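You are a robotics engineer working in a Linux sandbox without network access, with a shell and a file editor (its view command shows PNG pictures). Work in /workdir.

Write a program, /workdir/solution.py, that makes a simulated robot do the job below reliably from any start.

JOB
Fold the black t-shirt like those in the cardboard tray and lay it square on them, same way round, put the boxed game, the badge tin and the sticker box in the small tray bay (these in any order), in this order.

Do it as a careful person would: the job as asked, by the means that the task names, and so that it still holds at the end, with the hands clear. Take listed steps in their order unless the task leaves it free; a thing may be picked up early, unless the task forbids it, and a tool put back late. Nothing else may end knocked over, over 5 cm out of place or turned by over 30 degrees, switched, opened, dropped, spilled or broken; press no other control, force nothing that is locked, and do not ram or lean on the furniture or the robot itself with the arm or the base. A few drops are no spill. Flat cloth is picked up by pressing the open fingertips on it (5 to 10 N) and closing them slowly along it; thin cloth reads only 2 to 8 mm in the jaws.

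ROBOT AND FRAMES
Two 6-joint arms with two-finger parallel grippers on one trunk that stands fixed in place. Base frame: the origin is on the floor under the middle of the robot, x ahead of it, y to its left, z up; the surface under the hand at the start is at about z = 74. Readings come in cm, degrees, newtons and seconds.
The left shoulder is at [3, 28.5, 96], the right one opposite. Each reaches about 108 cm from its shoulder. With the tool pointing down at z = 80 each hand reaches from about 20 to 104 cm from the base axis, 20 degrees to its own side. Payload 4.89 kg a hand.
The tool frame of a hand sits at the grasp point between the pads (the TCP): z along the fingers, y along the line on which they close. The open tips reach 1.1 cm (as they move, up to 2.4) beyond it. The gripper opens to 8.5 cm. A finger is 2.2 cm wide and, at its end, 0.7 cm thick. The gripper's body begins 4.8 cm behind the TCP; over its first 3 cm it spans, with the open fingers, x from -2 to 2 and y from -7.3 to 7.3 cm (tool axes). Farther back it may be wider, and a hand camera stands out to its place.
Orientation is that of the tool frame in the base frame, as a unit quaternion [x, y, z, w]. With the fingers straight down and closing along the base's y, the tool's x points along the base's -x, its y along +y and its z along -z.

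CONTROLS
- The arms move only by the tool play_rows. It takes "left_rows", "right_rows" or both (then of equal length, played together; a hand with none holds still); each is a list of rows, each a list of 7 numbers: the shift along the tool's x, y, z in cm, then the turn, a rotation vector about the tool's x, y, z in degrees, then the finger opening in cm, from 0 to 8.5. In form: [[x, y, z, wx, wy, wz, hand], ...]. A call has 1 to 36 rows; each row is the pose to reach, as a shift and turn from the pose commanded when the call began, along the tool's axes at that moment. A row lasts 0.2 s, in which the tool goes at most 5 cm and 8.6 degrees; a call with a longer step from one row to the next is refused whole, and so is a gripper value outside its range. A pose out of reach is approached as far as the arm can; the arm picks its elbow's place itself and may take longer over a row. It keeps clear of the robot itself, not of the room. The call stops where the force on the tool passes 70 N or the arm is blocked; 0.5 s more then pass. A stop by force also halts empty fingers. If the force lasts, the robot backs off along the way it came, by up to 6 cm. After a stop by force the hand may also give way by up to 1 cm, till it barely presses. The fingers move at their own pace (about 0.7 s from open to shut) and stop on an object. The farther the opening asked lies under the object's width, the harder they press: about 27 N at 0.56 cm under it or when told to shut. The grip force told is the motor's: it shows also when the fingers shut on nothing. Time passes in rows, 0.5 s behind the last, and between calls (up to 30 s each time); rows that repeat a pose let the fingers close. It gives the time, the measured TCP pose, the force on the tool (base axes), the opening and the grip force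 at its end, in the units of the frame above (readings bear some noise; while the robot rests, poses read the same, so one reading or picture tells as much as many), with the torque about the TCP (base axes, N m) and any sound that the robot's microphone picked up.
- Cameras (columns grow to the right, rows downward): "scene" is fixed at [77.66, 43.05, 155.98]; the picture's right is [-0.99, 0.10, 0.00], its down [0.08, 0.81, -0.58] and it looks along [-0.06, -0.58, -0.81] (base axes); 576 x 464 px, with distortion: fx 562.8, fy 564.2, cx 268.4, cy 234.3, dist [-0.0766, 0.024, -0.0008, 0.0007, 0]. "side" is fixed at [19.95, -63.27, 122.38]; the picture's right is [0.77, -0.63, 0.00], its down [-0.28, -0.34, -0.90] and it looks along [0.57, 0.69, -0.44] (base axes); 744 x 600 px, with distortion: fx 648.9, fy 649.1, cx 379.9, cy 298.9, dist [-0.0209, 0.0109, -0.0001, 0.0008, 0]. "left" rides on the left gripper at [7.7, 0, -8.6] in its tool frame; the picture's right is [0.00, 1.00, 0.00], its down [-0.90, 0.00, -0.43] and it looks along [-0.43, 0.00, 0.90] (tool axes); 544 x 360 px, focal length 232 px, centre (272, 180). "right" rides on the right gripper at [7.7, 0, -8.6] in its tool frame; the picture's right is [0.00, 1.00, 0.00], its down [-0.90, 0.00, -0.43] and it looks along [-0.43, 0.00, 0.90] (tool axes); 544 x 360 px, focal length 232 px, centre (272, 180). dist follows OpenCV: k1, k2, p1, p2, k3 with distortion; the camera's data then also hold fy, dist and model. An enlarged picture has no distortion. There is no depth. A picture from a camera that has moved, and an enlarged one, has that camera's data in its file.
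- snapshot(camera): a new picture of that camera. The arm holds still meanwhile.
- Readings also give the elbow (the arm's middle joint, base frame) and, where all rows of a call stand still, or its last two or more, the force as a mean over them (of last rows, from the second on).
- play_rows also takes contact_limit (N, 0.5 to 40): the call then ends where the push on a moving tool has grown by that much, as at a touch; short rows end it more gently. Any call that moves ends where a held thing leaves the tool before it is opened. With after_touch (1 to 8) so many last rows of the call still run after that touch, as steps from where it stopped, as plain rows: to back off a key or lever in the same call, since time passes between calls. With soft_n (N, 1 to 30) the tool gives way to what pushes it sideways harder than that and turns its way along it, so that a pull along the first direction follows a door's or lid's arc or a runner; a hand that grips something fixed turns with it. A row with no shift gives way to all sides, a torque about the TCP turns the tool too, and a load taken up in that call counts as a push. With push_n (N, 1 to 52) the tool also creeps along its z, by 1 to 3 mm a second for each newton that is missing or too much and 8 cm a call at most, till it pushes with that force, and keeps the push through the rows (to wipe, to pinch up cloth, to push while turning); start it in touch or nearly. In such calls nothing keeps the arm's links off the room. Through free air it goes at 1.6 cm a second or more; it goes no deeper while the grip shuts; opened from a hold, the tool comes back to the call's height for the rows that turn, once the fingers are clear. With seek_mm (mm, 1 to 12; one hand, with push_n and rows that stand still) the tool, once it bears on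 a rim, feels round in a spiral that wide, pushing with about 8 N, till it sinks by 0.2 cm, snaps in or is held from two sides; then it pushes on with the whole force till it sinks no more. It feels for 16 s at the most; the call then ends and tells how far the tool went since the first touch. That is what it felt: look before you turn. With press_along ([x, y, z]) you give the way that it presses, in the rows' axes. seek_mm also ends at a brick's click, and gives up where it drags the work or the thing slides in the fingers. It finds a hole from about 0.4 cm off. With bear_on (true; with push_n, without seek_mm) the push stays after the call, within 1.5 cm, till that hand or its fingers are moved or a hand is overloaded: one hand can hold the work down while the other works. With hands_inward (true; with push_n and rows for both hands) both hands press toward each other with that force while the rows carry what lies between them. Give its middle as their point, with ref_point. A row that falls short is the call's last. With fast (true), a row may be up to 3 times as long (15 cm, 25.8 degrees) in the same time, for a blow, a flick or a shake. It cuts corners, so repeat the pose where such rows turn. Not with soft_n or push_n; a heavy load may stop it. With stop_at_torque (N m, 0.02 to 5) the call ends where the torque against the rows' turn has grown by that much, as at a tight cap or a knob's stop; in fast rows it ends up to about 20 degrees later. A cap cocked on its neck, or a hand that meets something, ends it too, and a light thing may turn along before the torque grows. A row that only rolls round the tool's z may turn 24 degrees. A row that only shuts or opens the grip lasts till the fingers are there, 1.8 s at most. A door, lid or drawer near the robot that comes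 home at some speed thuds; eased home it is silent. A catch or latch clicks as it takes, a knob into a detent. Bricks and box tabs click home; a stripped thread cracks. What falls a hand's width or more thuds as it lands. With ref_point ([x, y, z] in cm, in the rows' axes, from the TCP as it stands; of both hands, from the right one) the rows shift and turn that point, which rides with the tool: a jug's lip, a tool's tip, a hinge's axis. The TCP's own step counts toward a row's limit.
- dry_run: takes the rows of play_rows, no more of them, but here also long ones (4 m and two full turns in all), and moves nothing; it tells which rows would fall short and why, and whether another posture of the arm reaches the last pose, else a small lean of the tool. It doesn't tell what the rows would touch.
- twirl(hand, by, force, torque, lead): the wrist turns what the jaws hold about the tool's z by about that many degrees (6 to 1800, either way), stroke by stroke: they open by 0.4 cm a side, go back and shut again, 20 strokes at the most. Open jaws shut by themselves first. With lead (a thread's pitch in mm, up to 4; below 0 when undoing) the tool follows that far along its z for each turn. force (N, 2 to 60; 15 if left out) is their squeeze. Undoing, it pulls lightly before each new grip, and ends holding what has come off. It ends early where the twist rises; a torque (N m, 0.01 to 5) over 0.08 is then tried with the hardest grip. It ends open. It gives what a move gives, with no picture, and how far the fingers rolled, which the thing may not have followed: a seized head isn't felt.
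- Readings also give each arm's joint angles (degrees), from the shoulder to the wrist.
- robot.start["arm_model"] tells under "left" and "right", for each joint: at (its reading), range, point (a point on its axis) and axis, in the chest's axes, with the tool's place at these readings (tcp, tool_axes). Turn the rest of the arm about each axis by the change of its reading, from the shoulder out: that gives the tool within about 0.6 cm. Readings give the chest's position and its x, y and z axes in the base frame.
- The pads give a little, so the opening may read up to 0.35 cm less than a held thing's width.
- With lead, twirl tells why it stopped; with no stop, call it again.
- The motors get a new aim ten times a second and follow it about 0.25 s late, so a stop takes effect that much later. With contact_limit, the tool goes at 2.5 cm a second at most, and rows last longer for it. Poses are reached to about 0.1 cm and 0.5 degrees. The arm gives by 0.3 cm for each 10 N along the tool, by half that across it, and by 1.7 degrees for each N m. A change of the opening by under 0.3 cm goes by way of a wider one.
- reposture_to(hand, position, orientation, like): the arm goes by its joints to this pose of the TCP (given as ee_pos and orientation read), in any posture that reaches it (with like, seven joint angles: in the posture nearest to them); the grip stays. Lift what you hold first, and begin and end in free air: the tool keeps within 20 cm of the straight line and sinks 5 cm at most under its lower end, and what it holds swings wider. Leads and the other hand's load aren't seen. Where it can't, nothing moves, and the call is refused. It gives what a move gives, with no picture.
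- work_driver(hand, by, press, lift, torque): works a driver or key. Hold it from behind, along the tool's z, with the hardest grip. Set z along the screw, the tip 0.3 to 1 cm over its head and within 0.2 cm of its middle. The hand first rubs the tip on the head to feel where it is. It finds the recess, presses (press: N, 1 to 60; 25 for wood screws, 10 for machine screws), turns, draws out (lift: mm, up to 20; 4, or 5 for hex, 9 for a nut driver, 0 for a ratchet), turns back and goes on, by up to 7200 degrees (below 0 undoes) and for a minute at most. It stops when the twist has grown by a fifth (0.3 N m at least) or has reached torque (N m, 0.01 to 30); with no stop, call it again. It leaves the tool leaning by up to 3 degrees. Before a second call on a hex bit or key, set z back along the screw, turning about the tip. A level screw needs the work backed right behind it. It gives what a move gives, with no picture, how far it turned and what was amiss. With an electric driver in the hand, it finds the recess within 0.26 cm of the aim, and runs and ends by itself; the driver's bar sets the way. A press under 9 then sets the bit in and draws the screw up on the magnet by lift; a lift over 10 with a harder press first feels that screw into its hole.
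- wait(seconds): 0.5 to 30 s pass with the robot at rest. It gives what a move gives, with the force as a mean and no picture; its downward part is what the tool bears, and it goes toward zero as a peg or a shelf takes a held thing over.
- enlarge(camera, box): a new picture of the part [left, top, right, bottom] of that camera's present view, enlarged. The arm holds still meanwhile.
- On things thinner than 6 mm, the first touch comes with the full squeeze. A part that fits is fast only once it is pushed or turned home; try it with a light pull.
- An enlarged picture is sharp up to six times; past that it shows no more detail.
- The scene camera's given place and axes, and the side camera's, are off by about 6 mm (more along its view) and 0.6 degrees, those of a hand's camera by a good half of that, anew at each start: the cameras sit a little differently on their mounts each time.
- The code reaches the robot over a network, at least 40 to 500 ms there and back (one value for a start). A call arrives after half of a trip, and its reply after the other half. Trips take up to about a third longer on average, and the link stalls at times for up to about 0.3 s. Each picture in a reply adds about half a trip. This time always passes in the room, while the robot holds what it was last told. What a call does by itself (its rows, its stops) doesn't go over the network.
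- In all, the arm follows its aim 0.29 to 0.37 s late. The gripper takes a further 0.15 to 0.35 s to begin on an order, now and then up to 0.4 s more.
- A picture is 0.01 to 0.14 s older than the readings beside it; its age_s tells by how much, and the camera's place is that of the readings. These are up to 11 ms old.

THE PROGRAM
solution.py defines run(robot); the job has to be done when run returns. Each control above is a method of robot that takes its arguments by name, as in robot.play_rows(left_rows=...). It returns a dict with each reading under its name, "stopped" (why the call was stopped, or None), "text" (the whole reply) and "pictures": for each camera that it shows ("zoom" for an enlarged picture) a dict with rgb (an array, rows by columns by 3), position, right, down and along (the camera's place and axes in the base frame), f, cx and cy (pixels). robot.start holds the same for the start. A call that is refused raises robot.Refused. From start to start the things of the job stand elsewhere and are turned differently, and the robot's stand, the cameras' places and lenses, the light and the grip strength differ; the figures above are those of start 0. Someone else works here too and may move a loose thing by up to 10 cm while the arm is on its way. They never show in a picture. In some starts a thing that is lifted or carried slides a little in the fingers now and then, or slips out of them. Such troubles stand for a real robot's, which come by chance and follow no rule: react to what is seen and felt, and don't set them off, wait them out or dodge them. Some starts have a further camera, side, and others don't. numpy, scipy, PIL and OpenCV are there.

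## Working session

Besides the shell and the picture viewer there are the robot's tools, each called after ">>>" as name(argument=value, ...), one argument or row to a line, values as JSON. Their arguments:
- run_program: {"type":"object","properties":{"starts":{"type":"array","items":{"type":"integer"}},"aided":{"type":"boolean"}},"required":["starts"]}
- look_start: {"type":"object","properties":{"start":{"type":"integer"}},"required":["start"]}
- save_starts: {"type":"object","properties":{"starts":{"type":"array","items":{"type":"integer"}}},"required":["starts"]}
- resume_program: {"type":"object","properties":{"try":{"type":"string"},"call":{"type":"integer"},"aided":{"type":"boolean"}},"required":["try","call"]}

Start 0 reads:
t: 0.0
left_ee_pos: [53.19, 17.66, 103.79]
left_orientation: [0.0, 1.0, 0.0, 0.0]
left_ft_force: [-0.4, 0.1, -0.2]
left_wrist_torque: [0.0, 0.0, 0.0]
left_width: 8.5
left_finger_force: 0.1
left_joint angles: [12.7, 4.8, 0.0, 100.5, 105.3, 90.0, 12.7]
left_elbow: [9.44, 40.65, 138.16]
right_ee_pos: [52.42, -19.9, 102.93]
right_orientation: [0.0, 1.0, 0.0, 0.0]
right_ft_force: [0.0, 0.0, 0.7]
right_wrist_torque: [0.04, -0.01, -0.04]
right_width: 8.53
right_finger_force: 0.1
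right_joint angles: [10.4, 2.8, 0.0, 103.9, 106.8, 90.0, 10.4]
right_elbow: [7.81, -41.03, 138.36]
chest position: [-0.0, -0.0, 96.0]
chest axes: [[1.0, 0.0, 0.0], [0.0, 1.0, 0.0], [0.0, 0.0, 1.0]]
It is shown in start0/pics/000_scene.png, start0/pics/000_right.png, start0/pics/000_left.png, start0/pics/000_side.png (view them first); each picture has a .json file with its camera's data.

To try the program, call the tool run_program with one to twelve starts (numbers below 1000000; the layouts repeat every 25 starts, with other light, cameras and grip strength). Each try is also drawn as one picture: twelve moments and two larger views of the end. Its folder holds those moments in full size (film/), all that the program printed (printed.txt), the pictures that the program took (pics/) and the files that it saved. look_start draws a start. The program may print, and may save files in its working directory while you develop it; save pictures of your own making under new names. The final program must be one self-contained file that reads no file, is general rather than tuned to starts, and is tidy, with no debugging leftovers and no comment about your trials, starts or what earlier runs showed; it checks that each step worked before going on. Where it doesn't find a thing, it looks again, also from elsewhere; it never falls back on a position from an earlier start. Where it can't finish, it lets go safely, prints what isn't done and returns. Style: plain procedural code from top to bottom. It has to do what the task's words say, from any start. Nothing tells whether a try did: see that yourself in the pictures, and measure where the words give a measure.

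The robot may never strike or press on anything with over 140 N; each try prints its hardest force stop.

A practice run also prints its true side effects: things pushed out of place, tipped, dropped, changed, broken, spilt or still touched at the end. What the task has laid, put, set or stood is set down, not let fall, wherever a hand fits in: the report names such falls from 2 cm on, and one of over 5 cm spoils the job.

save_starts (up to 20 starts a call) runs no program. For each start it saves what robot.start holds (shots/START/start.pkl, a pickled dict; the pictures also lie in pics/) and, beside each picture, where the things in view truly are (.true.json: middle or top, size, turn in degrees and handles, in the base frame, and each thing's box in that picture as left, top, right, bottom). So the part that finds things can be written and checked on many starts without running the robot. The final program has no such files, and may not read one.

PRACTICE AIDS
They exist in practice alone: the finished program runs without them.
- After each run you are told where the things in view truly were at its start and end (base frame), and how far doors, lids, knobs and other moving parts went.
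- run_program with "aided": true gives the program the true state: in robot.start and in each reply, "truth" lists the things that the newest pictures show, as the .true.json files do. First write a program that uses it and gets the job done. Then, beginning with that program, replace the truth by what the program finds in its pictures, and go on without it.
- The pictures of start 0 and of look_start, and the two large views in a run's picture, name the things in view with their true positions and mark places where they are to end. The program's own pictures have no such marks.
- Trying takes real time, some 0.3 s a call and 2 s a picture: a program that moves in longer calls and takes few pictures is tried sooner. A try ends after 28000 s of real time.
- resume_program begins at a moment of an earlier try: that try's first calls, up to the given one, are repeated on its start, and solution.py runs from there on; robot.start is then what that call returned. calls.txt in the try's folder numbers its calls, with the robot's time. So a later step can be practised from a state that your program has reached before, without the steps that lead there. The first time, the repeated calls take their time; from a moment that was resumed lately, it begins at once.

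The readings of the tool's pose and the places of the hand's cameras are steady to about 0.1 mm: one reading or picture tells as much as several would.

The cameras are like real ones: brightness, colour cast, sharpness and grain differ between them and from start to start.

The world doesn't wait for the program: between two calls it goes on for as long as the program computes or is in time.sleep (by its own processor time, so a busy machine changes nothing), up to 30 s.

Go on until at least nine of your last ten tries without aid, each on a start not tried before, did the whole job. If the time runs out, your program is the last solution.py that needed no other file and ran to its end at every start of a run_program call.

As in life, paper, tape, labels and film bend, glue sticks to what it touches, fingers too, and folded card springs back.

```bash
cd /workdir; ls -laR . | head -50; nproc; free -g; python3 -c "import numpy, scipy, cv2, PIL; print(numpy.__version__, scipy.__version__, cv2.__version__, PIL.__version__)"; cat start0/pics/*.json
```

```text
.:
total 16
drwxr-xr-x  4 agent agent 4096 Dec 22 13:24 .
drwxr-xr-x 22 root  root  4096 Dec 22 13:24 ..
drwxr-xr-x  2 agent agent 4096 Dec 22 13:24 pics
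drwxr-xr-x  3 agent agent 4096 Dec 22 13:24 start0

./pics:
total 8
drwxr-xr-x 2 agent agent 4096 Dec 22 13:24 .
drwxr-xr-x 4 agent agent 4096 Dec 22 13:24 ..

./start0:
total 12
drwxr-xr-x 3 agent agent 4096 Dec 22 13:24 .
drwxr-xr-x 4 agent agent 4096 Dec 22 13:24 ..
drwxr-xr-x 2 agent agent 4096 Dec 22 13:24 pics

./start0/pics:
total 1440
drwxr-xr-x 2 agent agent   4096 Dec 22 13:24 .
drwxr-xr-x 3 agent agent   4096 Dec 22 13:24 ..
-rw-r--r-- 1 agent agent    194 Jan  1  1970 000_left.json
-rw-r--r-- 1 agent agent 260274 Jan  1  1970 000_left.png
-rw-r--r-- 1 agent agent    193 Jan  1  1970 000_right.json
-rw-r--r-- 1 agent agent 254506 Jan  1  1970 000_right.png
-rw-r--r-- 1 agent agent    269 Jan  1  1970 000_scene.json
-rw-r--r-- 1 agent agent 365166 Jan  1  1970 000_scene.png
-rw-r--r-- 1 agent agent    275 Jan  1  1970 000_side.json
-rw-r--r-- 1 agent agent 558998 Jan  1  1970 000_side.png
2
               total        used        free      shared  buff/cache   available
Mem:               3           0           3           0           0           3
Swap:              0           0           0
2.3.5 1.16.1 4.12.0 12.3.0
{"position": [45.5, 17.62, 112.42], "right": [-0.0011, 1.0, -0.0008], "down": [0.9037, 0.0014, 0.4283], "along": [0.4283, -0.0003, -0.9037], "f": 231.6, "cx": 272.0, "cy": 180.0, "age_s": 0.018}{"position": [44.74, -19.92, 111.65], "right": [-0.0012, 1.0, -0.0006], "down": [0.9037, 0.0014, 0.4282], "along": [0.4282, -0.0, -0.9037], "f": 231.6, "cx": 272.0, "cy": 180.0, "age_s": 0.038}{"position": [77.66, 43.05, 155.98], "right": [-0.995, 0.0999, 0.0], "down": [0.0813, 0.81, -0.5808], "along": [-0.058, -0.5779, -0.814], "f": 562.8, "cx": 268.4, "cy": 234.3, "fy": 564.2, "dist": [-0.0766, 0.024, -0.0008, 0.0007, 0], "model": "radial", "age_s": 0.043}{"position":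 [19.95, -63.27, 122.38], "right": [0.7734, -0.6339, 0.0], "down": [-0.2818, -0.3438, -0.8958], "along": [0.5679, 0.6928, -0.4445], "f": 648.9, "cx": 379.9, "cy": 298.9, "fy": 649.1, "dist": [-0.0209, 0.0109, -0.0001, 0.0008, 0], "model": "radial", "age_s": 0.03}
```

View /workdir/start0/pics/000_scene.png

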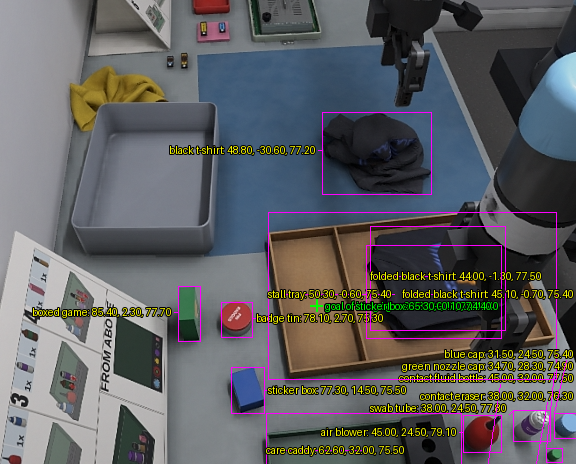

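View /workdir/start0/pics/000_right.png

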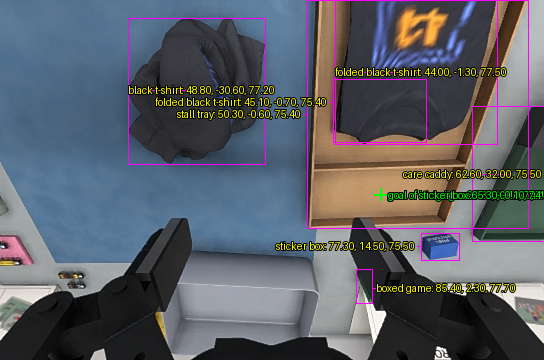

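View /workdir/start0/pics/000_left.png

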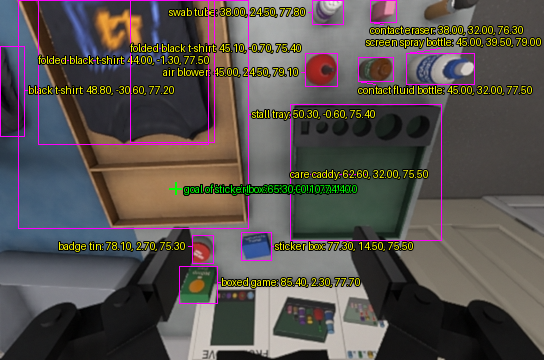

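View /workdir/start0/pics/000_side.png

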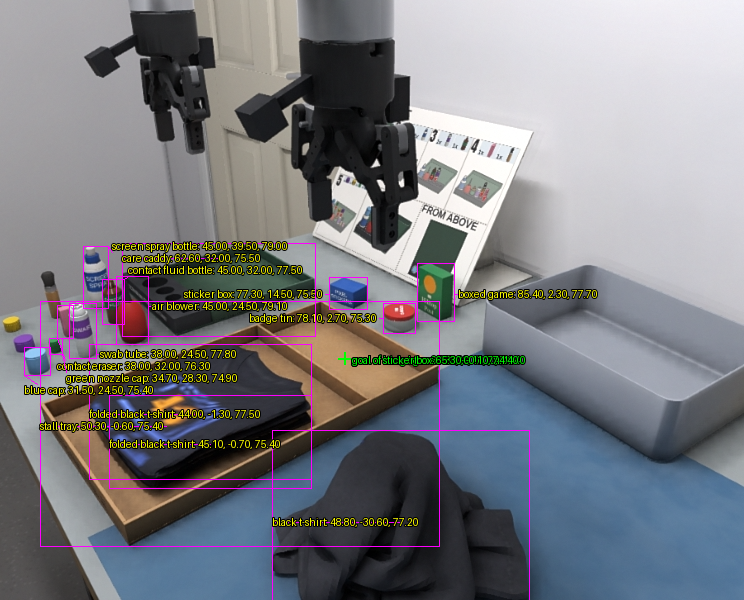

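>>> save_starts(
  starts=[0,1,2,3,4,5,6,7,8,9,10,11,12,13,14,15,16,17,18,19],
)

```text
shots/0: start.pkl, pics/000_scene.true.json, pics/000_right.true.json, pics/000_left.true.json, pics/000_side.true.json
shots/1: start.pkl, pics/000_scene.true.json, pics/000_right.true.json, pics/000_left.true.json, pics/000_side.true.json
shots/2: start.pkl, pics/000_scene.true.json, pics/000_right.true.json, pics/000_left.true.json, pics/000_side.true.json
shots/3: start.pkl, pics/000_scene.true.json, pics/000_right.true.json, pics/000_left.true.json, pics/000_side.true.json
shots/4: start.pkl, pics/000_scene.true.json, pics/000_right.true.json, pics/000_left.true.json, pics/000_side.true.json
shots/5: start.pkl, pics/000_scene.true.json, pics/000_right.true.json, pics/000_left.true.json, pics/000_side.true.json
shots/6: start.pkl, pics/000_scene.true.json, pics/000_right.true.json, pics/000_left.true.json, pics/000_side.true.json
shots/7: start.pkl, pics/000_scene.true.json, pics/000_right.true.json, pics/000_left.true.json, pics/000_side.true.json
shots/8: start.pkl, pics/000_scene.true.json, pics/000_right.true.json, pics/000_left.true.json, pics/000_side.true.json
shots/9: start.pkl, pics/000_scene.true.json, pics/000_right.true.json, pics/000_left.true.json, pics/000_side.true.json
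shots/10: start.pkl, pics/000_scene.true.json, pics/000_right.true.json, pics/000_left.true.json, pics/000_side.true.json
shots/11: start.pkl, pics/000_scene.true.json, pics/000_right.true.json, pics/000_left.true.json, pics/000_side.true.json
shots/12: start.pkl, pics/000_scene.true.json, pics/000_right.true.json, pics/000_left.true.json, pics/000_side.true.json
shots/13: start.pkl, pics/000_scene.true.json, pics/000_right.true.json, pics/000_left.true.json, pics/000_side.true.json
shots/14: start.pkl, pics/000_scene.true.json, pics/000_right.true.json, pics/000_left.true.json, pics/000_side.true.json
shots/15: start.pkl, pics/000_scene.true.json, pics/000_right.true.json, pics/000_left.true.json, pics/000_side.true.json
shots/16: start.pkl, pics/000_scene.true.json, pics/000_right.true.json, pics/000_left.true.json, pics/000_side.true.json
shots/17: start.pkl, pics/000_scene.true.json, pics/000_right.true.json, pics/000_left.true.json, pics/000_side.true.json
shots/18: start.pkl, pics/000_scene.true.json, pics/000_right.true.json, pics/000_left.true.json, pics/000_side.true.json
shots/19: start.pkl, pics/000_scene.true.json, pics/000_right.true.json, pics/000_left.true.json, pics/000_side.true.json
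```

>>> look_start(
  start=1,
)

```text
t: 0.0
left_ee_pos: [54.06, 26.3, 111.58]
left_orientation: [0.0, 1.0, 0.0, 0.0]
left_ft_force: [0.4, 0.1, -0.2]
left_wrist_torque: [-0.01, 0.03, -0.01]
left_width: 8.51
left_finger_force: 0.0
left_joint angles: [2.7, -0.5, 0.0, 94.4, 94.0, 90.0, 2.7]
left_elbow: [5.59, 41.38, 138.33]
right_ee_pos: [57.16, -26.91, 109.75]
right_orientation: [0.0, 1.0, 0.0, 0.0]
right_ft_force: [0.5, 1.0, 0.3]
right_wrist_torque: [0.0, 0.03, 0.0]
right_width: 8.51
right_finger_force: 0.0
right_joint angles: [1.9, 3.6, 0.0, 92.9, 96.5, 90.0, 1.9]
right_elbow: [8.79, -41.16, 138.47]
chest position: [-0.0, -0.0, 95.98]
chest axes: [[1.0, 0.0, 0.0], [0.0, 1.0, 0.0], [0.0, 0.0, 1.0]]
pictures: runs/002_start1/pics/000_scene.png, runs/002_start1/pics/000_right.png, runs/002_start1/pics/000_left.png, runs/002_start1/pics/000_side.png
```

>>> save_starts(
  starts=[20,21,22,23,24,25,26,27,28,29,30,31,32,33,34,35,36,37,38,39],
)

```text
shots/20: start.pkl, pics/000_scene.true.json, pics/000_right.true.json, pics/000_left.true.json, pics/000_side.true.json
shots/21: start.pkl, pics/000_scene.true.json, pics/000_right.true.json, pics/000_left.true.json, pics/000_side.true.json
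shots/22: start.pkl, pics/000_scene.true.json, pics/000_right.true.json, pics/000_left.true.json, pics/000_side.true.json
shots/23: start.pkl, pics/000_scene.true.json, pics/000_right.true.json, pics/000_left.true.json, pics/000_side.true.json
shots/24: start.pkl, pics/000_scene.true.json, pics/000_right.true.json, pics/000_left.true.json, pics/000_side.true.json
shots/25: start.pkl, pics/000_scene.true.json, pics/000_right.true.json, pics/000_left.true.json, pics/000_side.true.json
shots/26: start.pkl, pics/000_scene.true.json, pics/000_right.true.json, pics/000_left.true.json, pics/000_side.true.json
shots/27: start.pkl, pics/000_scene.true.json, pics/000_right.true.json, pics/000_left.true.json, pics/000_side.true.json
shots/28: start.pkl, pics/000_scene.true.json, pics/000_right.true.json, pics/000_left.true.json, pics/000_side.true.json
shots/29: start.pkl, pics/000_scene.true.json, pics/000_right.true.json, pics/000_left.true.json, pics/000_side.true.json
shots/30: start.pkl, pics/000_scene.true.json, pics/000_right.true.json, pics/000_left.true.json, pics/000_side.true.json
shots/31: start.pkl, pics/000_scene.true.json, pics/000_right.true.json, pics/000_left.true.json, pics/000_side.true.json
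shots/32: start.pkl, pics/000_scene.true.json, pics/000_right.true.json, pics/000_left.true.json, pics/000_side.true.json
shots/33: start.pkl, pics/000_scene.true.json, pics/000_right.true.json, pics/000_left.true.json, pics/000_side.true.json
shots/34: start.pkl, pics/000_scene.true.json, pics/000_right.true.json, pics/000_left.true.json, pics/000_side.true.json
shots/35: start.pkl, pics/000_scene.true.json, pics/000_right.true.json, pics/000_left.true.json, pics/000_side.true.json
shots/36: start.pkl, pics/000_scene.true.json, pics/000_right.true.json, pics/000_left.true.json, pics/000_side.true.json
shots/37: start.pkl, pics/000_scene.true.json, pics/000_right.true.json, pics/000_left.true.json, pics/000_side.true.json
shots/38: start.pkl, pics/000_scene.true.json, pics/000_right.true.json, pics/000_left.true.json, pics/000_side.true.json
shots/39: start.pkl, pics/000_scene.true.json, pics/000_right.true.json, pics/000_left.true.json, pics/000_side.true.json
```

```bash
cd /workdir; ls shots/0 shots/0/pics; cat shots/0/pics/000_scene.true.json; echo; python3 -c "
import pickle
d=pickle.load(open('shots/0/start.pkl','rb'))
for k,v in d.items():
    if k!='pictures': print(k, v)
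print({k:{a:(b if a!='rgb' else b.shape) for a,b in v.items()} for k,v in d['pictures'].items()})
"; pip list 2>/dev/null; which gcc g++ cc clang
```

```text
shots/0:
pics
start.pkl

shots/0/pics:
000_left.json
000_left.png
000_left.true.json
000_right.json
000_right.png
000_right.true.json
000_scene.json
000_scene.png
000_scene.true.json
000_side.json
000_side.png
000_side.true.json
{"time_s": 0.0, "things": [{"name": "black t-shirt", "centre": [48.8, -30.6, 77.2], "corners": [[38.7, -25.4, 74.3], [53.6, -42.3, 74.9], [58.5, -35.9, 76.5], [41.8, -20.6, 74.4]], "top_z": 85.1, "own_corners": [[40.9, -31.1, 74.1], [48.1, -30.1, 74.1], [53.7, -40.4, 74.1], [43.3, -22.9, 74.1]], "lies_open": 0.2, "neck": [57.2, -32.7, 74.5], "box": [322, 112, 431, 194]}, {"name": "boxed game", "centre": [85.4, 2.3, 77.7], "size": [5.6, 2.4, 7.4], "yaw": 88.0, "tilt": 0, "foot_top_z": [74.0, 81.4], "box": [178, 286, 200, 341]}, {"name": "small tray bay", "top": [65.3, -0.1, 74.4], "size": [24.6, 11.0], "yaw": -88.0}, {"name": "badge tin", "centre": [78.1, 2.7, 75.3], "size": [4.9, 4.9, 2.7], "yaw": 51.0, "tilt": 0, "foot_top_z": [74.0, 76.7], "box": [221, 302, 252, 337]}, {"name": "sticker box", "centre": [77.3, 14.5, 75.5], "size": [5.2, 3.6, 3.0], "yaw": 102.0, "tilt": 0, "foot_top_z": [74.0, 77.0], "box": [231, 367, 264, 413]}, {"name": "air blower", "centre": [45.0, 24.5, 79.1], "size": [4.0, 4.0, 10.2], "yaw": -90.0, "tilt": 0, "foot_top_z": [74.0, 84.2], "box": [463, 415, 501, 452]}, {"name": "swab tube", "centre": [38.0, 24.5, 77.8], "size": [2.4, 2.4, 7.6], "yaw": -90.0, "tilt": 0, "foot_top_z": [74.0, 81.6], "box": [513, 410, 550, 441]}, {"name": "contact fluid bottle", "centre": [45.0, 32.0, 77.5], "size": [2.8, 2.8, 7.0], "yaw": -90.0, "tilt": 0, "foot_top_z": [74.0, 81.0], "box":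 [486, 473, 514, 483]}, {"name": "folded black t-shirt", "centre": [44.0, -1.3, 77.5], "size": [18.9, 22.9, 2.1], "yaw": -87.0, "tilt": 0, "foot_top_z": [76.5, 78.6], "box": [370, 226, 505, 330]}, {"name": "care caddy", "centre": [62.6, 32.0, 75.5], "size": [21.6, 25.2, 3.0], "yaw": -90.0, "tilt": 0, "foot_top_z": [74.0, 77.0], "box": [266, 413, 461, 486]}, {"name": "stall tray", "centre": [50.3, -0.6, 75.4], "size": [25.6, 42.0, 2.8], "yaw": -88.0, "tilt": 0, "foot_top_z": [74.0, 76.8], "box": [268, 212, 556, 379]}, {"name": "folded black t-shirt", "centre": [45.1, -0.7, 75.4], "size": [18.9, 22.9, 2.1], "yaw": -89.0, "tilt": 0, "foot_top_z": [74.2, 76.6], "box": [366, 245, 501, 338]}, {"name": "contact eraser", "centre": [38.0, 32.0, 76.3], "size": [1.2, 2.0, 4.6], "yaw": -90.0, "tilt": 0, "foot_top_z": [74.0, 78.6], "box": [534, 474, 561, 482]}, {"name": "screen spray bottle", "centre": [45.0, 39.5, 79.0], "size": [3.4, 3.4, 10.0], "yaw": -90.0, "tilt": 0, "foot_top_z": [74.0, 84.0]}, {"name": "green nozzle cap", "centre": [34.7, 28.3, 74.9], "size": [1.4, 1.4, 1.9], "yaw": 90.0, "tilt": 0, "foot_top_z": [74.0, 75.9], "box": [546, 448, 562, 462]}, {"name": "blue cap", "centre": [31.5, 24.5, 75.4], "size": [2.7, 2.7, 2.8], "yaw": 90.0, "tilt": 0, "foot_top_z": [74.0, 76.7], "box": [554, 413, 578, 438]}]}
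stopped None
text t: 0.0
left_ee_pos: [53.19, 17.66, 103.79]
left_orientation: [0.0, 1.0, 0.0, 0.0]
left_ft_force: [-0.4, 0.1, -0.2]
left_wrist_torque: [0.0, 0.0, 0.0]
left_width: 8.5
left_finger_force: 0.1
left_joint angles: [12.7, 4.8, 0.0, 100.5, 105.3, 90.0, 12.7]
left_elbow: [9.44, 40.65, 138.16]
right_ee_pos: [52.42, -19.9, 102.93]
right_orientation: [0.0, 1.0, 0.0, 0.0]
right_ft_force: [0.0, 0.0, 0.7]
right_wrist_torque: [0.04, -0.01, -0.04]
right_width: 8.53
right_finger_force: 0.1
right_joint angles: [10.4, 2.8, 0.0, 103.9, 106.8, 90.0, 10.4]
right_elbow: [7.81, -41.03, 138.36]
chest position: [-0.0, -0.0, 96.0]
chest axes: [[1.0, 0.0, 0.0], [0.0, 1.0, 0.0], [0.0, 0.0, 1.0]]
t 0.0
left_ee_pos [53.19, 17.66, 103.79]
left_orientation [0.0, 1.0, 0.0, 0.0]
left_ft_force [-0.4, 0.1, -0.2]
left_wrist_torque [0.0, 0.0, 0.0]
left_width 8.5
left_finger_force 0.1
left_joint angles [12.7, 4.8, 0.0, 100.5, 105.3, 90.0, 12.7]
left_elbow [9.44, 40.65, 138.16]
right_ee_pos [52.42, -19.9, 102.93]
right_orientation [0.0, 1.0, 0.0, 0.0]
right_ft_force [0.0, 0.0, 0.7]
right_wrist_torque [0.04, -0.01, -0.04]
right_width 8.53
right_finger_force 0.1
right_joint angles [10.4, 2.8, 0.0, 103.9, 106.8, 90.0, 10.4]
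right_elbow [7.81, -41.03, 138.36]
chest position [-0.0, -0.0, 96.0]
chest axes [[1.0, 0.0, 0.0], [0.0, 1.0, 0.0], [0.0, 0.0, 1.0]]
arm_model {'left': {'at': [12.66, 4.83, 0.0, 100.49, 105.32, 90.0, 12.66], 'range': [[-170.0, 170.0], [-95.0, 112.0], [0.0, 0.0], [2.0, 164.0], [-66.0, 273.0], [-170.0, 170.0], [-175.0, 175.0]], 'point': [[6.0, 42.0, 0.0], [2.98, 28.54, 0.0], [2.98, 28.54, 0.0], [9.34, 40.53, 42.35], [46.23, 32.24, 31.99], [43.44, 19.85, 31.99], [53.2, 17.66, 21.99]], 'axis': [[0.0, 0.0, -1.0], [0.2192, 0.9757, 0.0], [0.0, 0.0, 0.0], [0.2192, 0.9757, 0.0], [-0.2192, -0.9757, 0.0], [0.9757, -0.2192, 0.0], [0.0, 0.0001, 1.0]], 'slides': [False, False, False, False, False, False, False], 'tcp': [53.2, 17.66, 7.79], 'tool_axes': [[-1.0, 0.0001, 0.0], [0.0001, 1.0, -0.0001], [0.0, -0.0001, -1.0]]}, 'right': {'at': [10.36, 2.82, 0.0, 103.95, 106.77, 90.0, 10.36], 'range': [[-170.0, 170.0], [-95.0, 112.0], [0.0, 0.0], [2.0, 164.0], [-66.0, 273.0], [-170.0, 170.0], [-175.0, 175.0]], 'point': [[6.0, -42.0, 0.0], [3.52, -28.43, 0.0], [3.52, -28.43, 0.0], [7.93, -40.93, 42.45], [44.85, -34.18, 31.14], [42.57, -21.69, 31.14], [52.41, -19.89, 21.14]], 'axis': [[0.0, 0.0, 1.0], [-0.1799, 0.9837, 0.0], [0.0, 0.0, 0.0], [-0.1799, 0.9837, 0.0], [0.1799, -0.9837, 0.0], [-0.9837, -0.1799, -0.0001], [0.0001, 0.0, -1.0]], 'slides': [False, False, False, False, False, False, False], 'tcp': [52.41, -19.89, 6.93], 'tool_axes': [[-1.0, 0.0, -0.0001], [0.0, 1.0, 0.0], [0.0001, 0.0, -1.0]]}}
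{'scene': {'position': array([ 77.66,  43.05, 155.98]), 'right': array([-0.995 ,  0.0999,  0.    ]), 'down': array([ 0.0813,  0.81  , -0.5808]), 'along': array([-0.058 , -0.5779, -0.814 ]), 'f': 562.8, 'cx': 268.4, 'cy': 234.3, 'fy': 564.2, 'dist': array([-0.0766,  0.024 , -0.0008,  0.0007,  0.    ]), 'model': 'radial', 'age_s': 0.043, 'rgb': (464, 576, 3)}, 'right': {'position': array([ 44.74, -19.92, 111.65]), 'right': array([-1.2e-03,  1.0e+00, -6.0e-04]), 'down': array([0.9037, 0.0014, 0.4282]), 'along': array([ 0.4282, -0.    , -0.9037]), 'f': 231.6, 'cx': 272.0, 'cy': 180.0, 'age_s': 0.038, 'rgb': (360, 544, 3)}, 'left': {'position': array([ 45.5 ,  17.62, 112.42]), 'right': array([-1.1e-03,  1.0e+00, -8.0e-04]), 'down': array([0.9037, 0.0014, 0.4283]), 'along': array([ 4.283e-01, -3.000e-04, -9.037e-01]), 'f': 231.6, 'cx': 272.0, 'cy': 180.0, 'age_s': 0.018, 'rgb': (360, 544, 3)}, 'side': {'position': array([ 19.95, -63.27, 122.38]), 'right': array([ 0.7734, -0.6339,  0.    ]), 'down': array([-0.2818, -0.3438, -0.8958]), 'along': array([ 0.5679,  0.6928, -0.4445]), 'f': 648.9, 'cx': 379.9, 'cy': 298.9, 'fy': 649.1, 'dist': array([-0.0209,  0.0109, -0.0001,  0.0008,  0.    ]), 'model': 'radial', 'age_s': 0.03, 'rgb': (600, 744, 3)}}which: no gcc in (/usr/local/sbin:/usr/local/bin:/usr/sbin:/usr/bin:/sbin:/bin)
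which: no g++ in (/usr/local/sbin:/usr/local/bin:/usr/sbin:/usr/bin:/sbin:/bin)
which: no cc in (/usr/local/sbin:/usr/local/bin:/usr/sbin:/usr/bin:/sbin:/bin)
which: no clang in (/usr/local/sbin:/usr/local/bin:/usr/sbin:/usr/bin:/sbin:/bin)
```

```bash
cd /workdir; mkdir -p dev view; cat > dev/montage.py <<'E'
import sys, cv2, numpy as np
def montage(ims, cols, w=None, labels=None):
    out=[]
    for i,im in enumerate(ims):
        if isinstance(im,str): im=cv2.imread(im)
        if im is None: im=np.zeros((100,100,3),np.uint8)
        if im.ndim==2: im=cv2.cvtColor(im,cv2.COLOR_GRAY2BGR)
        if w: im=cv2.resize(im,(w,int(im.shape[0]*w/im.shape[1])),interpolation=cv2.INTER_AREA)
        else: im=im.copy()
        if labels: cv2.putText(im,str(labels[i]),(4,16),0,0.5,(0,255,255),1,cv2.LINE_AA)
        out.append(im)
    H=max(i.shape[0] for i in out);W=max(i.shape[1] for i in out)
    rows=(len(out)+cols-1)//cols
    M=np.zeros((rows*H,cols*W,3),np.uint8)
    for k,im in enumerate(out):
        r,c=divmod(k,cols); M[r*H:r*H+im.shape[0],c*W:c*W+im.shape[1]]=im
    return M
if __name__=='__main__':
    o,cols,w=sys.argv[1],int(sys.argv[2]),int(sys.argv[3])
    fs=sys.argv[4:]
    cv2.imwrite(o,montage(fs,cols,w or None,['/'.join(f.split('/')[1:]).replace('pics/','') for f in fs]))
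E
python3 dev/montage.py view/a.png 4 480 $(for i in $(seq 0 11); do echo shots/$i/pics/000_scene.png; done)
python3 dev/montage.py view/b.png 4 480 $(for i in $(seq 12 27); do echo shots/$i/pics/000_scene.png; done)
python3 - <<'E'
import json,pickle,glob
for s in range(40):
    d=pickle.load(open(f'shots/{s}/start.pkl','rb'))
    T={}
    for f in glob.glob(f'shots/{s}/pics/*.true.json'):
        for t in json.load(open(f))['things']:
            T[(t['name'],str(t.get('centre')))]=t
    g=lambda n:[t for k,t in T.items() if k[0]==n]
    print(s,list(d['pictures']),'scene',d['pictures']['scene']['position'],d['pictures']['scene']['rgb'].shape,d['pictures']['scene']['f'], 'side',d['pictures'].get('side',{}).get('position'))
    if s<27:
      for n in ['black t-shirt','stall tray','folded black t-shirt','small tray bay','boxed game','badge tin','sticker box']:
        print('    ',n[:7],[(t.get('centre',t.get('top')),t.get('size',t.get('lies_open')),t.get('yaw')) for t in g(n)])
E
python3 -c "
import pkgutil
print(sorted(m.name for m in pkgutil.iter_modules() if 'site-packages' in str(m.module_finder) or 'dist-packages' in str(m.module_finder)))"
```

```text
0 ['scene', 'right', 'left', 'side'] scene [ 77.66  43.05 155.98] (464, 576, 3) 562.8 side [ 19.95 -63.27 122.38]
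     black t [([48.8, -30.6, 77.2], 0.2, None)]
     stall t [([50.3, -0.6, 75.4], [25.6, 42.0, 2.8], -88.0)]
     folded  [([44.0, -1.3, 77.5], [18.9, 22.9, 2.1], -87.0), ([45.1, -0.7, 75.4], [18.9, 22.9, 2.1], -89.0)]
     small t [([65.3, -0.1, 74.4], [24.6, 11.0], -88.0)]
     boxed g [([85.4, 2.3, 77.7], [5.6, 2.4, 7.4], 88.0)]
     badge t [([78.1, 2.7, 75.3], [4.9, 4.9, 2.7], 51.0)]
     sticker [([77.3, 14.5, 75.5], [5.2, 3.6, 3.0], 102.0)]
1 ['scene', 'right', 'left', 'side'] scene [ 88.25  52.47 149.85] (464, 576, 3) 544.6 side [ 17.05 -65.34 104.83]
     black t [([43.8, -25.6, 77.2], 0.2, None)]
     stall t [([45.5, 4.3, 75.4], [25.6, 42.0, 2.8], -93.0)]
     folded  [([39.2, 4.2, 77.5], [18.9, 22.9, 2.1], -92.0), ([40.2, 4.3, 75.4], [18.9, 22.9, 2.1], -95.0)]
     small t [([60.5, 3.4, 74.4], [24.6, 11.0], -93.0)]
     boxed g [([75.9, 14.8, 77.7], [5.6, 2.4, 7.4], 145.0)]
     badge t [([72.6, -8.8, 75.3], [4.9, 4.9, 2.7], 176.0)]
     sticker [([78.6, 7.2, 75.5], [5.2, 3.6, 3.0], 27.0)]
2 ['scene', 'right', 'left', 'side'] scene [ 86.9  -66.43 143.59] (464, 576, 3) 568.0 side [ -9.02 -94.72 114.28]
     black t [([43.2, -32.4, 77.2], 0.2, None)]
     stall t [([45.5, 4.1, 75.4], [25.6, 42.0, 2.8], -85.0)]
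     folded  []
     small t [([60.4, 5.3, 74.4], [24.6, 11.0], -85.0)]
     boxed g [([71.5, -13.6, 77.7], [5.6, 2.4, 7.4], -75.0)]
     badge t [([75.5, 7.6, 75.3], [4.9, 4.9, 2.7], -64.0)]
     sticker [([75.9, -0.4, 75.5], [5.2, 3.6, 3.0], 46.0)]
3 ['scene', 'right', 'left', 'side'] scene [ 25.1   65.48 133.52] (464, 576, 3) 565.9 side [ 19.99 -66.22 115.41]
     black t [([43.2, -27.4, 77.2], 0.2, None)]
     stall t [([44.6, 5.3, 75.4], [25.6, 42.0, 2.8], -92.0)]
     folded  [([38.3, 5.1, 77.5], [18.9, 22.9, 2.1], -91.0), ([39.3, 5.3, 75.4], [18.9, 22.9, 2.1], -94.0)]
     small t [([59.6, 4.7, 74.4], [24.6, 11.0], -92.0)]
     boxed g [([76.5, 11.8, 77.7], [5.6, 2.4, 7.4], 97.0)]
     badge t [([74.7, 2.6, 75.3], [4.9, 4.9, 2.7], 59.0)]
     sticker [([72.6, -7.6, 75.5], [5.2, 3.6, 3.0], 125.0)]
4 ['scene', 'right', 'left', 'side'] scene [ 92.85 -58.6  136.09] (464, 576, 3) 521.8 side [ 94.05  82.11 125.9 ]
     black t [([53.8, -15.6, 77.2], 0.2, None)]
     stall t [([59.4, 19.9, 75.4], [25.6, 42.0, 2.8], -87.0)]
     folded  [([53.1, 19.1, 77.5], [18.9, 22.9, 2.1], -86.0), ([54.4, 19.8, 75.4], [18.9, 22.9, 2.1], -89.0)]
     small t [([74.4, 20.6, 74.4], [24.6, 11.0], -87.0)]
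     boxed g [([87.3, 2.8, 77.7], [5.6, 2.4, 7.4], -90.0)]
     badge t [([86.3, 29.7, 75.3], [4.9, 4.9, 2.7], 148.0)]
     sticker [([77.9, -1.4, 75.5], [5.2, 3.6, 3.0], -21.0)]
5 ['scene', 'right', 'left', 'side'] scene [ 90.84 -65.48 133.14] (464, 576, 3) 560.9 side [ 23.24  66.34 115.99]
     black t [([43.8, -25.6, 77.2], 0.2, None)]
     stall t [([44.1, 10.7, 75.4], [25.6, 42.0, 2.8], -88.0)]
     folded  [([37.8, 10.1, 77.5], [18.9, 22.9, 2.1], -87.0), ([39.0, 10.6, 75.4], [18.9, 22.9, 2.1], -90.0)]
     small t [([59.1, 11.2, 74.4], [24.6, 11.0], -88.0)]
     boxed g [([73.5, 0.6, 77.7], [5.6, 2.4, 7.4], 176.0)]
     badge t [([71.0, 15.6, 75.3], [4.9, 4.9, 2.7], -82.0)]
     sticker [([71.9, -7.2, 75.5], [5.2, 3.6, 3.0], 143.0)]
6 ['scene', 'right', 'left', 'side'] scene [ 86.51 -39.79 161.79] (464, 576, 3) 603.7 side [ 24.67 -68.95 108.  ]
     black t [([43.8, -25.6, 77.2], 0.2, None)]
     stall t [([45.9, 7.4, 75.4], [25.6, 42.0, 2.8], -97.0)]
     folded  [([39.5, 7.7, 77.5], [18.9, 22.9, 2.1], -96.0)]
     small t [([60.7, 5.6, 74.4], [24.6, 11.0], -97.0)]
     boxed g [([71.5, 14.4, 77.7], [5.6, 2.4, 7.4], -86.0)]
     badge t [([78.1, 13.2, 75.3], [4.9, 4.9, 2.7], -74.0)]
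     sticker [([74.7, 4.3, 75.5], [5.2, 3.6, 3.0], -170.0)]
7 ['scene', 'right', 'left', 'side'] scene [ 84.15  60.53 134.89] (464, 576, 3) 536.5 side [ 18.93  54.28 110.3 ]
     black t [([48.2, -37.4, 77.2], 0.2, None)]
     stall t []
     folded  [([44.3, -3.9, 77.5], [18.9, 22.9, 2.1], -99.0), ([45.3, -4.3, 75.4], [18.9, 22.9, 2.1], -101.0)]
     small t [([65.3, -7.1, 74.4], [24.6, 11.0], -100.0)]
     boxed g [([84.3, -5.6, 77.7], [5.6, 2.4, 7.4], 85.0)]
     badge t [([82.4, 12.6, 75.3], [4.9, 4.9, 2.7], 168.0)]
     sticker [([78.1, -13.8, 75.5], [5.2, 3.6, 3.0], -145.0)]
8 ['scene', 'right', 'left', 'side'] scene [ 72.16 -51.84 154.81] (464, 576, 3) 513.2 side [ 91.17 110.35 130.13]
     black t [([43.8, -25.6, 77.2], 0.2, None)]
     stall t [([43.4, 5.8, 75.4], [25.6, 42.0, 2.8], -91.0)]
     folded  [([37.1, 5.4, 77.5], [18.9, 22.9, 2.1], -89.0), ([38.1, 5.7, 75.4], [18.9, 22.9, 2.1], -92.0)]
     small t [([58.4, 5.6, 74.4], [24.6, 11.0], -91.0)]
     boxed g [([75.5, 3.6, 77.7], [5.6, 2.4, 7.4], -136.0)]
     badge t [([77.6, 24.2, 75.3], [4.9, 4.9, 2.7], 77.0)]
     sticker [([69.2, 19.5, 75.5], [5.2, 3.6, 3.0], 72.0)]
9 ['scene', 'right', 'left', 'side'] scene [ 85.05  48.3  161.57] (464, 576, 3) 543.6 side [ 21.44 -66.47 117.18]
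     black t [([43.2, -27.4, 77.2], 0.2, None)]
     stall t [([43.7, 10.9, 75.4], [25.6, 42.0, 2.8], -88.0)]
     folded  [([37.4, 10.2, 77.5], [18.9, 22.9, 2.1], -86.0), ([38.6, 10.8, 75.4], [18.9, 22.9, 2.1], -89.0)]
     small t [([58.7, 11.5, 74.4], [24.6, 11.0], -88.0)]
     boxed g [([70.1, 15.9, 77.7], [5.6, 2.4, 7.4], -45.0)]
     badge t [([78.6, 7.3, 75.3], [4.9, 4.9, 2.7], 134.0)]
     sticker [([74.0, -1.2, 75.5], [5.2, 3.6, 3.0], -130.0)]
10 ['scene', 'right', 'left', 'side'] scene [ 83.01 -75.82 140.  ] (464, 576, 3) 563.3 side [ 58.    65.47 124.34]
     black t [([43.2, -37.4, 77.2], 0.2, None)]
     stall t [([45.9, -2.2, 75.4], [25.6, 42.0, 2.8], -85.0)]
     folded  [([39.7, -3.2, 77.5], [18.9, 22.9, 2.1], -83.0), ([40.9, -2.3, 75.4], [18.9, 22.9, 2.1], -86.0)]
     small t [([60.9, -0.8, 74.4], [24.6, 11.0], -85.0)]
     boxed g [([79.7, -0.9, 77.7], [5.6, 2.4, 7.4], -74.0)]
     badge t [([73.2, -2.0, 75.3], [4.9, 4.9, 2.7], -100.0)]
     sticker [([74.5, 11.6, 75.5], [5.2, 3.6, 3.0], -10.0)]
11 ['scene', 'right', 'left', 'side'] scene [ 92.2  -69.56 135.32] (464, 576, 3) 556.1 side [ 87.2   70.25 122.55]
     black t [([43.2, -32.4, 77.2], 0.2, None)]
     stall t [([44.2, 2.5, 75.4], [25.6, 42.0, 2.8], -93.0)]
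     folded  [([37.9, 2.4, 77.5], [18.9, 22.9, 2.1], -92.0), ([38.9, 2.5, 75.4], [18.9, 22.9, 2.1], -95.0)]
     small t [([59.2, 1.7, 74.4], [24.6, 11.0], -93.0)]
     boxed g [([76.1, 21.6, 77.7], [5.6, 2.4, 7.4], -77.0)]
     badge t [([72.0, 9.0, 75.3], [4.9, 4.9, 2.7], -85.0)]
     sticker [([70.2, -2.6, 75.5], [5.2, 3.6, 3.0], -102.0)]
12 ['scene', 'right', 'left', 'side'] scene [ 92.81 -39.51 156.32] (464, 576, 3) 573.2 side [ 94.99  78.35 115.09]
     black t [([53.8, -15.6, 77.2], 0.2, None)]
     stall t [([55.5, 16.4, 75.4], [25.6, 42.0, 2.8], -94.0)]
     folded  [([49.2, 16.3, 77.5], [18.9, 22.9, 2.1], -93.0), ([50.2, 16.4, 75.4], [18.9, 22.9, 2.1], -95.0)]
     small t [([70.4, 15.3, 74.4], [24.6, 11.0], -94.0)]
     boxed g [([81.2, 15.9, 77.7], [5.6, 2.4, 7.4], -64.0)]
     badge t [([83.5, 2.2, 75.3], [4.9, 4.9, 2.7], 24.0)]
     sticker [([87.3, 26.9, 75.5], [5.2, 3.6, 3.0], 45.0)]
13 ['scene', 'right', 'left', 'side'] scene [ 92.56  64.83 144.62] (464, 576, 3) 463.4 side [ 22.02 -55.09 121.93]
     black t [([48.8, -20.6, 77.2], 0.2, None)]
     stall t [([48.7, 6.9, 75.4], [25.6, 42.0, 2.8], -90.0)]
     folded  [([42.4, 6.5, 77.5], [18.9, 22.9, 2.1], -89.0), ([43.4, 6.9, 75.4], [18.9, 22.9, 2.1], -91.0)]
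     small t [([63.7, 7.0, 74.4], [24.6, 11.0], -90.0)]
     boxed g [([76.2, 16.4, 77.7], [5.6, 2.4, 7.4], -77.0)]
     badge t [([78.0, -0.8, 75.3], [4.9, 4.9, 2.7], -33.0)]
     sticker [([82.3, 29.8, 75.5], [5.2, 3.6, 3.0], -42.0)]
14 ['scene', 'right', 'left', 'side'] scene [ 22.    64.47 134.98] (464, 576, 3) 537.5 side [ 10.92 -95.5  136.34]
     black t [([43.2, -27.4, 77.2], 0.2, None)]
     stall t [([44.8, 9.6, 75.4], [25.6, 42.0, 2.8], -88.0)]
     folded  [([38.5, 8.9, 77.5], [18.9, 22.9, 2.1], -87.0), ([39.7, 9.5, 75.4], [18.9, 22.9, 2.1], -89.0)]
     small t [([59.8, 10.1, 74.4], [24.6, 11.0], -88.0)]
     boxed g [([69.4, -10.8, 77.7], [5.6, 2.4, 7.4], -36.0)]
     badge t [([77.2, 17.0, 75.3], [4.9, 4.9, 2.7], -84.0)]
     sticker [([72.8, 6.4, 75.5], [5.2, 3.6, 3.0], 120.0)]
15 ['scene', 'right', 'left', 'side'] scene [ 87.92 -50.21 159.85] (464, 576, 3) 530.4 side [ 87.43  67.9  115.74]
     black t [([43.8, -35.6, 77.2], 0.2, None)]
     stall t [([44.4, -5.9, 75.4], [25.6, 42.0, 2.8], -91.0)]
     folded  [([38.1, -6.2, 77.5], [18.9, 22.9, 2.1], -90.0)]
     small t [([59.4, -6.2, 74.4], [24.6, 11.0], -91.0)]
     boxed g [([77.6, 15.4, 77.7], [5.6, 2.4, 7.4], 170.0)]
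     badge t [([78.5, 3.2, 75.3], [4.9, 4.9, 2.7], 44.0)]
     sticker [([73.8, -16.9, 75.5], [5.2, 3.6, 3.0], 29.0)]
16 ['scene', 'right', 'left', 'side'] scene [ 90.32 -66.22 135.72] (464, 576, 3) 560.2 side [ 90.05  76.77 118.97]
     black t [([48.8, -25.6, 77.2], 0.2, None)]
     stall t [([51.5, 7.4, 75.4], [25.6, 42.0, 2.8], -79.0)]
     folded  [([45.4, 5.7, 77.5], [18.9, 22.9, 2.1], -78.0), ([46.5, 7.0, 75.4], [18.9, 22.9, 2.1], -81.0)]
     small t [([66.3, 10.2, 74.4], [24.6, 11.0], -79.0)]
     boxed g [([79.4, -0.4, 77.7], [5.6, 2.4, 7.4], 44.0)]
     badge t [([82.1, 25.2, 75.3], [4.9, 4.9, 2.7], 168.0)]
     sticker [([82.1, 12.7, 75.5], [5.2, 3.6, 3.0], -162.0)]
17 ['scene', 'right', 'left', 'side'] scene [ 91.58 -53.72 152.03] (464, 576, 3) 564.2 side [ 22.   -73.84 106.99]
     black t [([43.8, -30.5, 77.2], 0.2, None)]
     stall t [([44.0, 2.5, 75.4], [25.6, 42.0, 2.8], -88.0)]
     folded  [([37.7, 1.8, 77.5], [18.9, 22.9, 2.1], -87.0), ([38.9, 2.4, 75.4], [18.9, 22.9, 2.1], -89.0)]
     small t [([59.0, 3.0, 74.4], [24.6, 11.0], -88.0)]
     boxed g [([73.3, -0.9, 77.7], [5.6, 2.4, 7.4], -133.0)]
     badge t [([70.9, -14.9, 75.3], [4.9, 4.9, 2.7], -139.0)]
     sticker [([77.2, 13.2, 75.5], [5.2, 3.6, 3.0], -39.0)]
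18 ['scene', 'right', 'left', 'side'] scene [ 84.36  57.63 140.27] (464, 576, 3) 563.9 side [  7.88  49.61 106.7 ]
     black t [([43.8, -25.5, 77.2], 0.2, None)]
     stall t [([48.3, 4.3, 75.4], [25.6, 42.0, 2.8], -92.0)]
     folded  [([42.0, 4.1, 77.5], [18.9, 22.9, 2.1], -91.0), ([43.0, 4.2, 75.4], [18.9, 22.9, 2.1], -94.0)]
     small t [([63.3, 3.7, 74.4], [24.6, 11.0], -92.0)]
     boxed g [([78.3, 19.7, 77.7], [5.6, 2.4, 7.4], -165.0)]
     badge t [([78.8, 10.7, 75.3], [4.9, 4.9, 2.7], 32.0)]
     sticker [([74.5, -3.9, 75.5], [5.2, 3.6, 3.0], -66.0)]
19 ['scene', 'right', 'left', 'side'] scene [ 97.29  71.56 172.05] (464, 576, 3) 603.7 side [  13.74 -101.35  139.78]
     black t [([48.8, -35.6, 77.2], 0.2, None)]
     stall t [([53.3, -5.7, 75.4], [25.6, 42.0, 2.8], -89.0)]
     folded  [([47.0, -6.2, 77.5], [18.9, 22.9, 2.1], -88.0), ([48.0, -5.7, 75.4], [18.9, 22.9, 2.1], -90.0)]
     small t [([68.3, -5.4, 74.4], [24.6, 11.0], -89.0)]
     boxed g [([79.6, 9.6, 77.7], [5.6, 2.4, 7.4], -74.0)]
     badge t [([79.9, -18.9, 75.3], [4.9, 4.9, 2.7], -4.0)]
     sticker [([81.1, 0.7, 75.5], [5.2, 3.6, 3.0], 90.0)]
20 ['scene', 'right', 'left', 'side'] scene [ 84.45  50.9  154.96] (464, 576, 3) 500.3 side [ 26.91 -62.73 115.62]
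     black t [([48.8, -20.6, 77.2], 0.2, None)]
     stall t [([49.6, 12.9, 75.4], [25.6, 42.0, 2.8], -92.0)]
     folded  [([43.3, 12.7, 77.5], [18.9, 22.9, 2.1], -91.0), ([44.3, 12.9, 75.4], [18.9, 22.9, 2.1], -93.0)]
     small t [([64.6, 12.4, 74.4], [24.6, 11.0], -92.0)]
     boxed g [([80.9, 12.2, 77.7], [5.6, 2.4, 7.4], 111.0)]
     badge t [([78.0, 20.6, 75.3], [4.9, 4.9, 2.7], 163.0)]
     sticker [([79.7, -2.7, 75.5], [5.2, 3.6, 3.0], -132.0)]
21 ['scene', 'right', 'left', 'side'] scene [ 84.6  -58.27 136.32] (464, 576, 3) 538.3 side [ 30.83 -56.89 110.35]
     black t [([53.8, -15.5, 77.2], 0.2, None)]
     stall t [([55.1, 20.9, 75.4], [25.6, 42.0, 2.8], -90.0)]
     folded  [([48.8, 20.4, 77.5], [18.9, 22.9, 2.1], -89.0), ([49.8, 20.8, 75.4], [18.9, 22.9, 2.1], -92.0)]
     small t [([70.1, 20.8, 74.4], [24.6, 11.0], -90.0)]
     boxed g [([87.2, 28.2, 77.7], [5.6, 2.4, 7.4], 137.0)]
     badge t [([85.9, 15.8, 75.3], [4.9, 4.9, 2.7], 73.0)]
     sticker [([76.6, -1.3, 75.5], [5.2, 3.6, 3.0], -94.0)]
22 ['scene', 'right', 'left', 'side'] scene [ 92.7   59.33 150.37] (464, 576, 3) 501.6 side [ 82.86 -72.49 118.67]
     black t [([48.2, -22.4, 77.2], 0.2, None)]
     stall t [([50.3, 12.5, 75.4], [25.6, 42.0, 2.8], -90.0)]
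     folded  [([44.0, 12.0, 77.5], [18.9, 22.9, 2.1], -89.0), ([45.0, 12.4, 75.4], [18.9, 22.9, 2.1], -91.0)]
     small t [([65.3, 12.5, 74.4], [24.6, 11.0], -90.0)]
     boxed g [([76.9, 9.3, 77.7], [5.6, 2.4, 7.4], -119.0)]
     badge t [([78.9, 24.9, 75.3], [4.9, 4.9, 2.7], -5.0)]
     sticker [([79.0, 0.1, 75.5], [5.2, 3.6, 3.0], -38.0)]
23 ['scene', 'right', 'left', 'side'] scene [ 90.06  57.41 143.28] (464, 576, 3) 581.9 side [ 29.86 -80.42 109.9 ]
     black t [([48.2, -37.4, 77.2], 0.2, None)]
     stall t [([49.7, -1.9, 75.4], [25.6, 42.0, 2.8], -88.0)]
     folded  [([43.5, -2.6, 77.5], [18.9, 22.9, 2.1], -86.0)]
     small t [([64.7, -1.3, 74.4], [24.6, 11.0], -88.0)]
     boxed g [([78.2, 13.1, 77.7], [5.6, 2.4, 7.4], -176.0)]
     badge t [([76.9, -9.4, 75.3], [4.9, 4.9, 2.7], -40.0)]
     sticker [([73.2, -23.5, 75.5], [5.2, 3.6, 3.0], 11.0)]
24 ['scene', 'right', 'left', 'side'] scene [ 77.25  62.7  138.91] (464, 576, 3) 567.3 side [ 24.59  93.58 138.27]
     black t [([48.8, -30.6, 77.2], 0.2, None)]
     stall t [([50.4, 1.8, 75.4], [25.6, 42.0, 2.8], -85.0)]
     folded  [([44.2, 0.7, 77.5], [18.9, 22.9, 2.1], -83.0)]
     small t [([65.4, 3.2, 74.4], [24.6, 11.0], -85.0)]
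     boxed g [([83.6, 16.1, 77.7], [5.6, 2.4, 7.4], 72.0)]
     badge t [([79.7, 6.8, 75.3], [4.9, 4.9, 2.7], -145.0)]
     sticker [([77.2, -2.2, 75.5], [5.2, 3.6, 3.0], -70.0)]
25 ['scene', 'right', 'left', 'side'] scene [ 93.07 -66.29 140.59] (464, 576, 3) 565.8 side [-1.3000e-01 -8.7570e+01  1.3721e+02]
     black t [([48.8, -30.6, 77.2], 0.2, None)]
     stall t [([50.3, -0.6, 75.4], [25.6, 42.0, 2.8], -88.0)]
     folded  [([44.0, -1.3, 77.5], [18.9, 22.9, 2.1], -87.0)]
     small t [([65.3, -0.1, 74.4], [24.6, 11.0], -88.0)]
     boxed g [([85.4, 2.3, 77.7], [5.6, 2.4, 7.4], 88.0)]
     badge t [([78.1, 2.7, 75.3], [4.9, 4.9, 2.7], 51.0)]
     sticker [([77.3, 14.5, 75.5], [5.2, 3.6, 3.0], 102.0)]
26 ['scene', 'right', 'left', 'side'] scene [ 31.4   49.11 156.73] (464, 576, 3) 603.7 side [ 37.33 -73.42 112.6 ]
     black t [([43.8, -25.6, 77.2], 0.2, None)]
     stall t [([45.5, 4.3, 75.4], [25.6, 42.0, 2.8], -93.0)]
     folded  [([39.2, 4.2, 77.5], [18.9, 22.9, 2.1], -92.0), ([40.2, 4.3, 75.4], [18.9, 22.9, 2.1], -95.0)]
     small t [([60.5, 3.4, 74.4], [24.6, 11.0], -93.0)]
     boxed g [([75.9, 14.8, 77.7], [5.6, 2.4, 7.4], 145.0)]
     badge t [([72.6, -8.8, 75.3], [4.9, 4.9, 2.7], 176.0)]
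     sticker [([78.6, 7.2, 75.5], [5.2, 3.6, 3.0], 27.0)]
27 ['scene', 'right', 'left', 'side'] scene [ 57.5  -76.16 134.57] (464, 576, 3) 549.4 side [ 31.51 107.47 119.3 ]
28 ['scene', 'right', 'left', 'side'] scene [ 88.22  47.55 153.68] (464, 576, 3) 543.0 side [ 18.71  63.3  114.52]
29 ['scene', 'right', 'left', 'side'] scene [ 77.15  78.47 133.44] (464, 576, 3) 528.0 side [  97.54 -103.2   119.14]
30 ['scene', 'right', 'left', 'side'] scene [ 88.98  70.46 181.4 ] (464, 576, 3) 603.7 side [ 46.47  76.07 113.15]
31 ['scene', 'right', 'left', 'side'] scene [ 73.2  -57.25 150.46] (464, 576, 3) 554.4 side [ 86.19  74.49 112.78]
32 ['scene', 'right', 'left', 'side'] scene [ 91.95  76.76 167.78] (464, 576, 3) 431.6 side [ -35.5  -128.4   129.84]
33 ['scene', 'right', 'left', 'side'] scene [ 64.87 -46.39 160.34] (464, 576, 3) 470.8 side [ 29.07  80.59 108.06]
34 ['scene', 'right', 'left', 'side'] scene [  7.36  53.66 185.35] (464, 576, 3) 603.7 side [ 22.87 -69.89 107.75]
35 ['scene', 'right', 'left', 'side'] scene [ 36.87 -69.56 144.03] (464, 576, 3) 466.1 side [ 41.36 101.78 119.89]
36 ['scene', 'right', 'left', 'side'] scene [ 53.03  66.46 136.63] (464, 576, 3) 547.5 side [  3.62 -98.92 130.28]
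37 ['scene', 'right', 'left', 'side'] scene [ 95.71 -55.91 135.4 ] (464, 576, 3) 558.5 side [ 19.32  66.27 122.55]
38 ['scene', 'right', 'left', 'side'] scene [ 94.01 -38.63 157.46] (464, 576, 3) 497.6 side [ 15.93  63.15 109.26]
39 ['scene', 'right', 'left', 'side'] scene [ 81.04  82.52 170.36] (464, 576, 3) 603.7 side [ 30.54  66.3  120.5 ]
['OpenGL', 'PIL', 'absl', 'etils', 'fsspec', 'glfw', 'importlib_resources', 'mujoco', 'numpy', 'scipy', 'typing_extensions', 'zipp']
```

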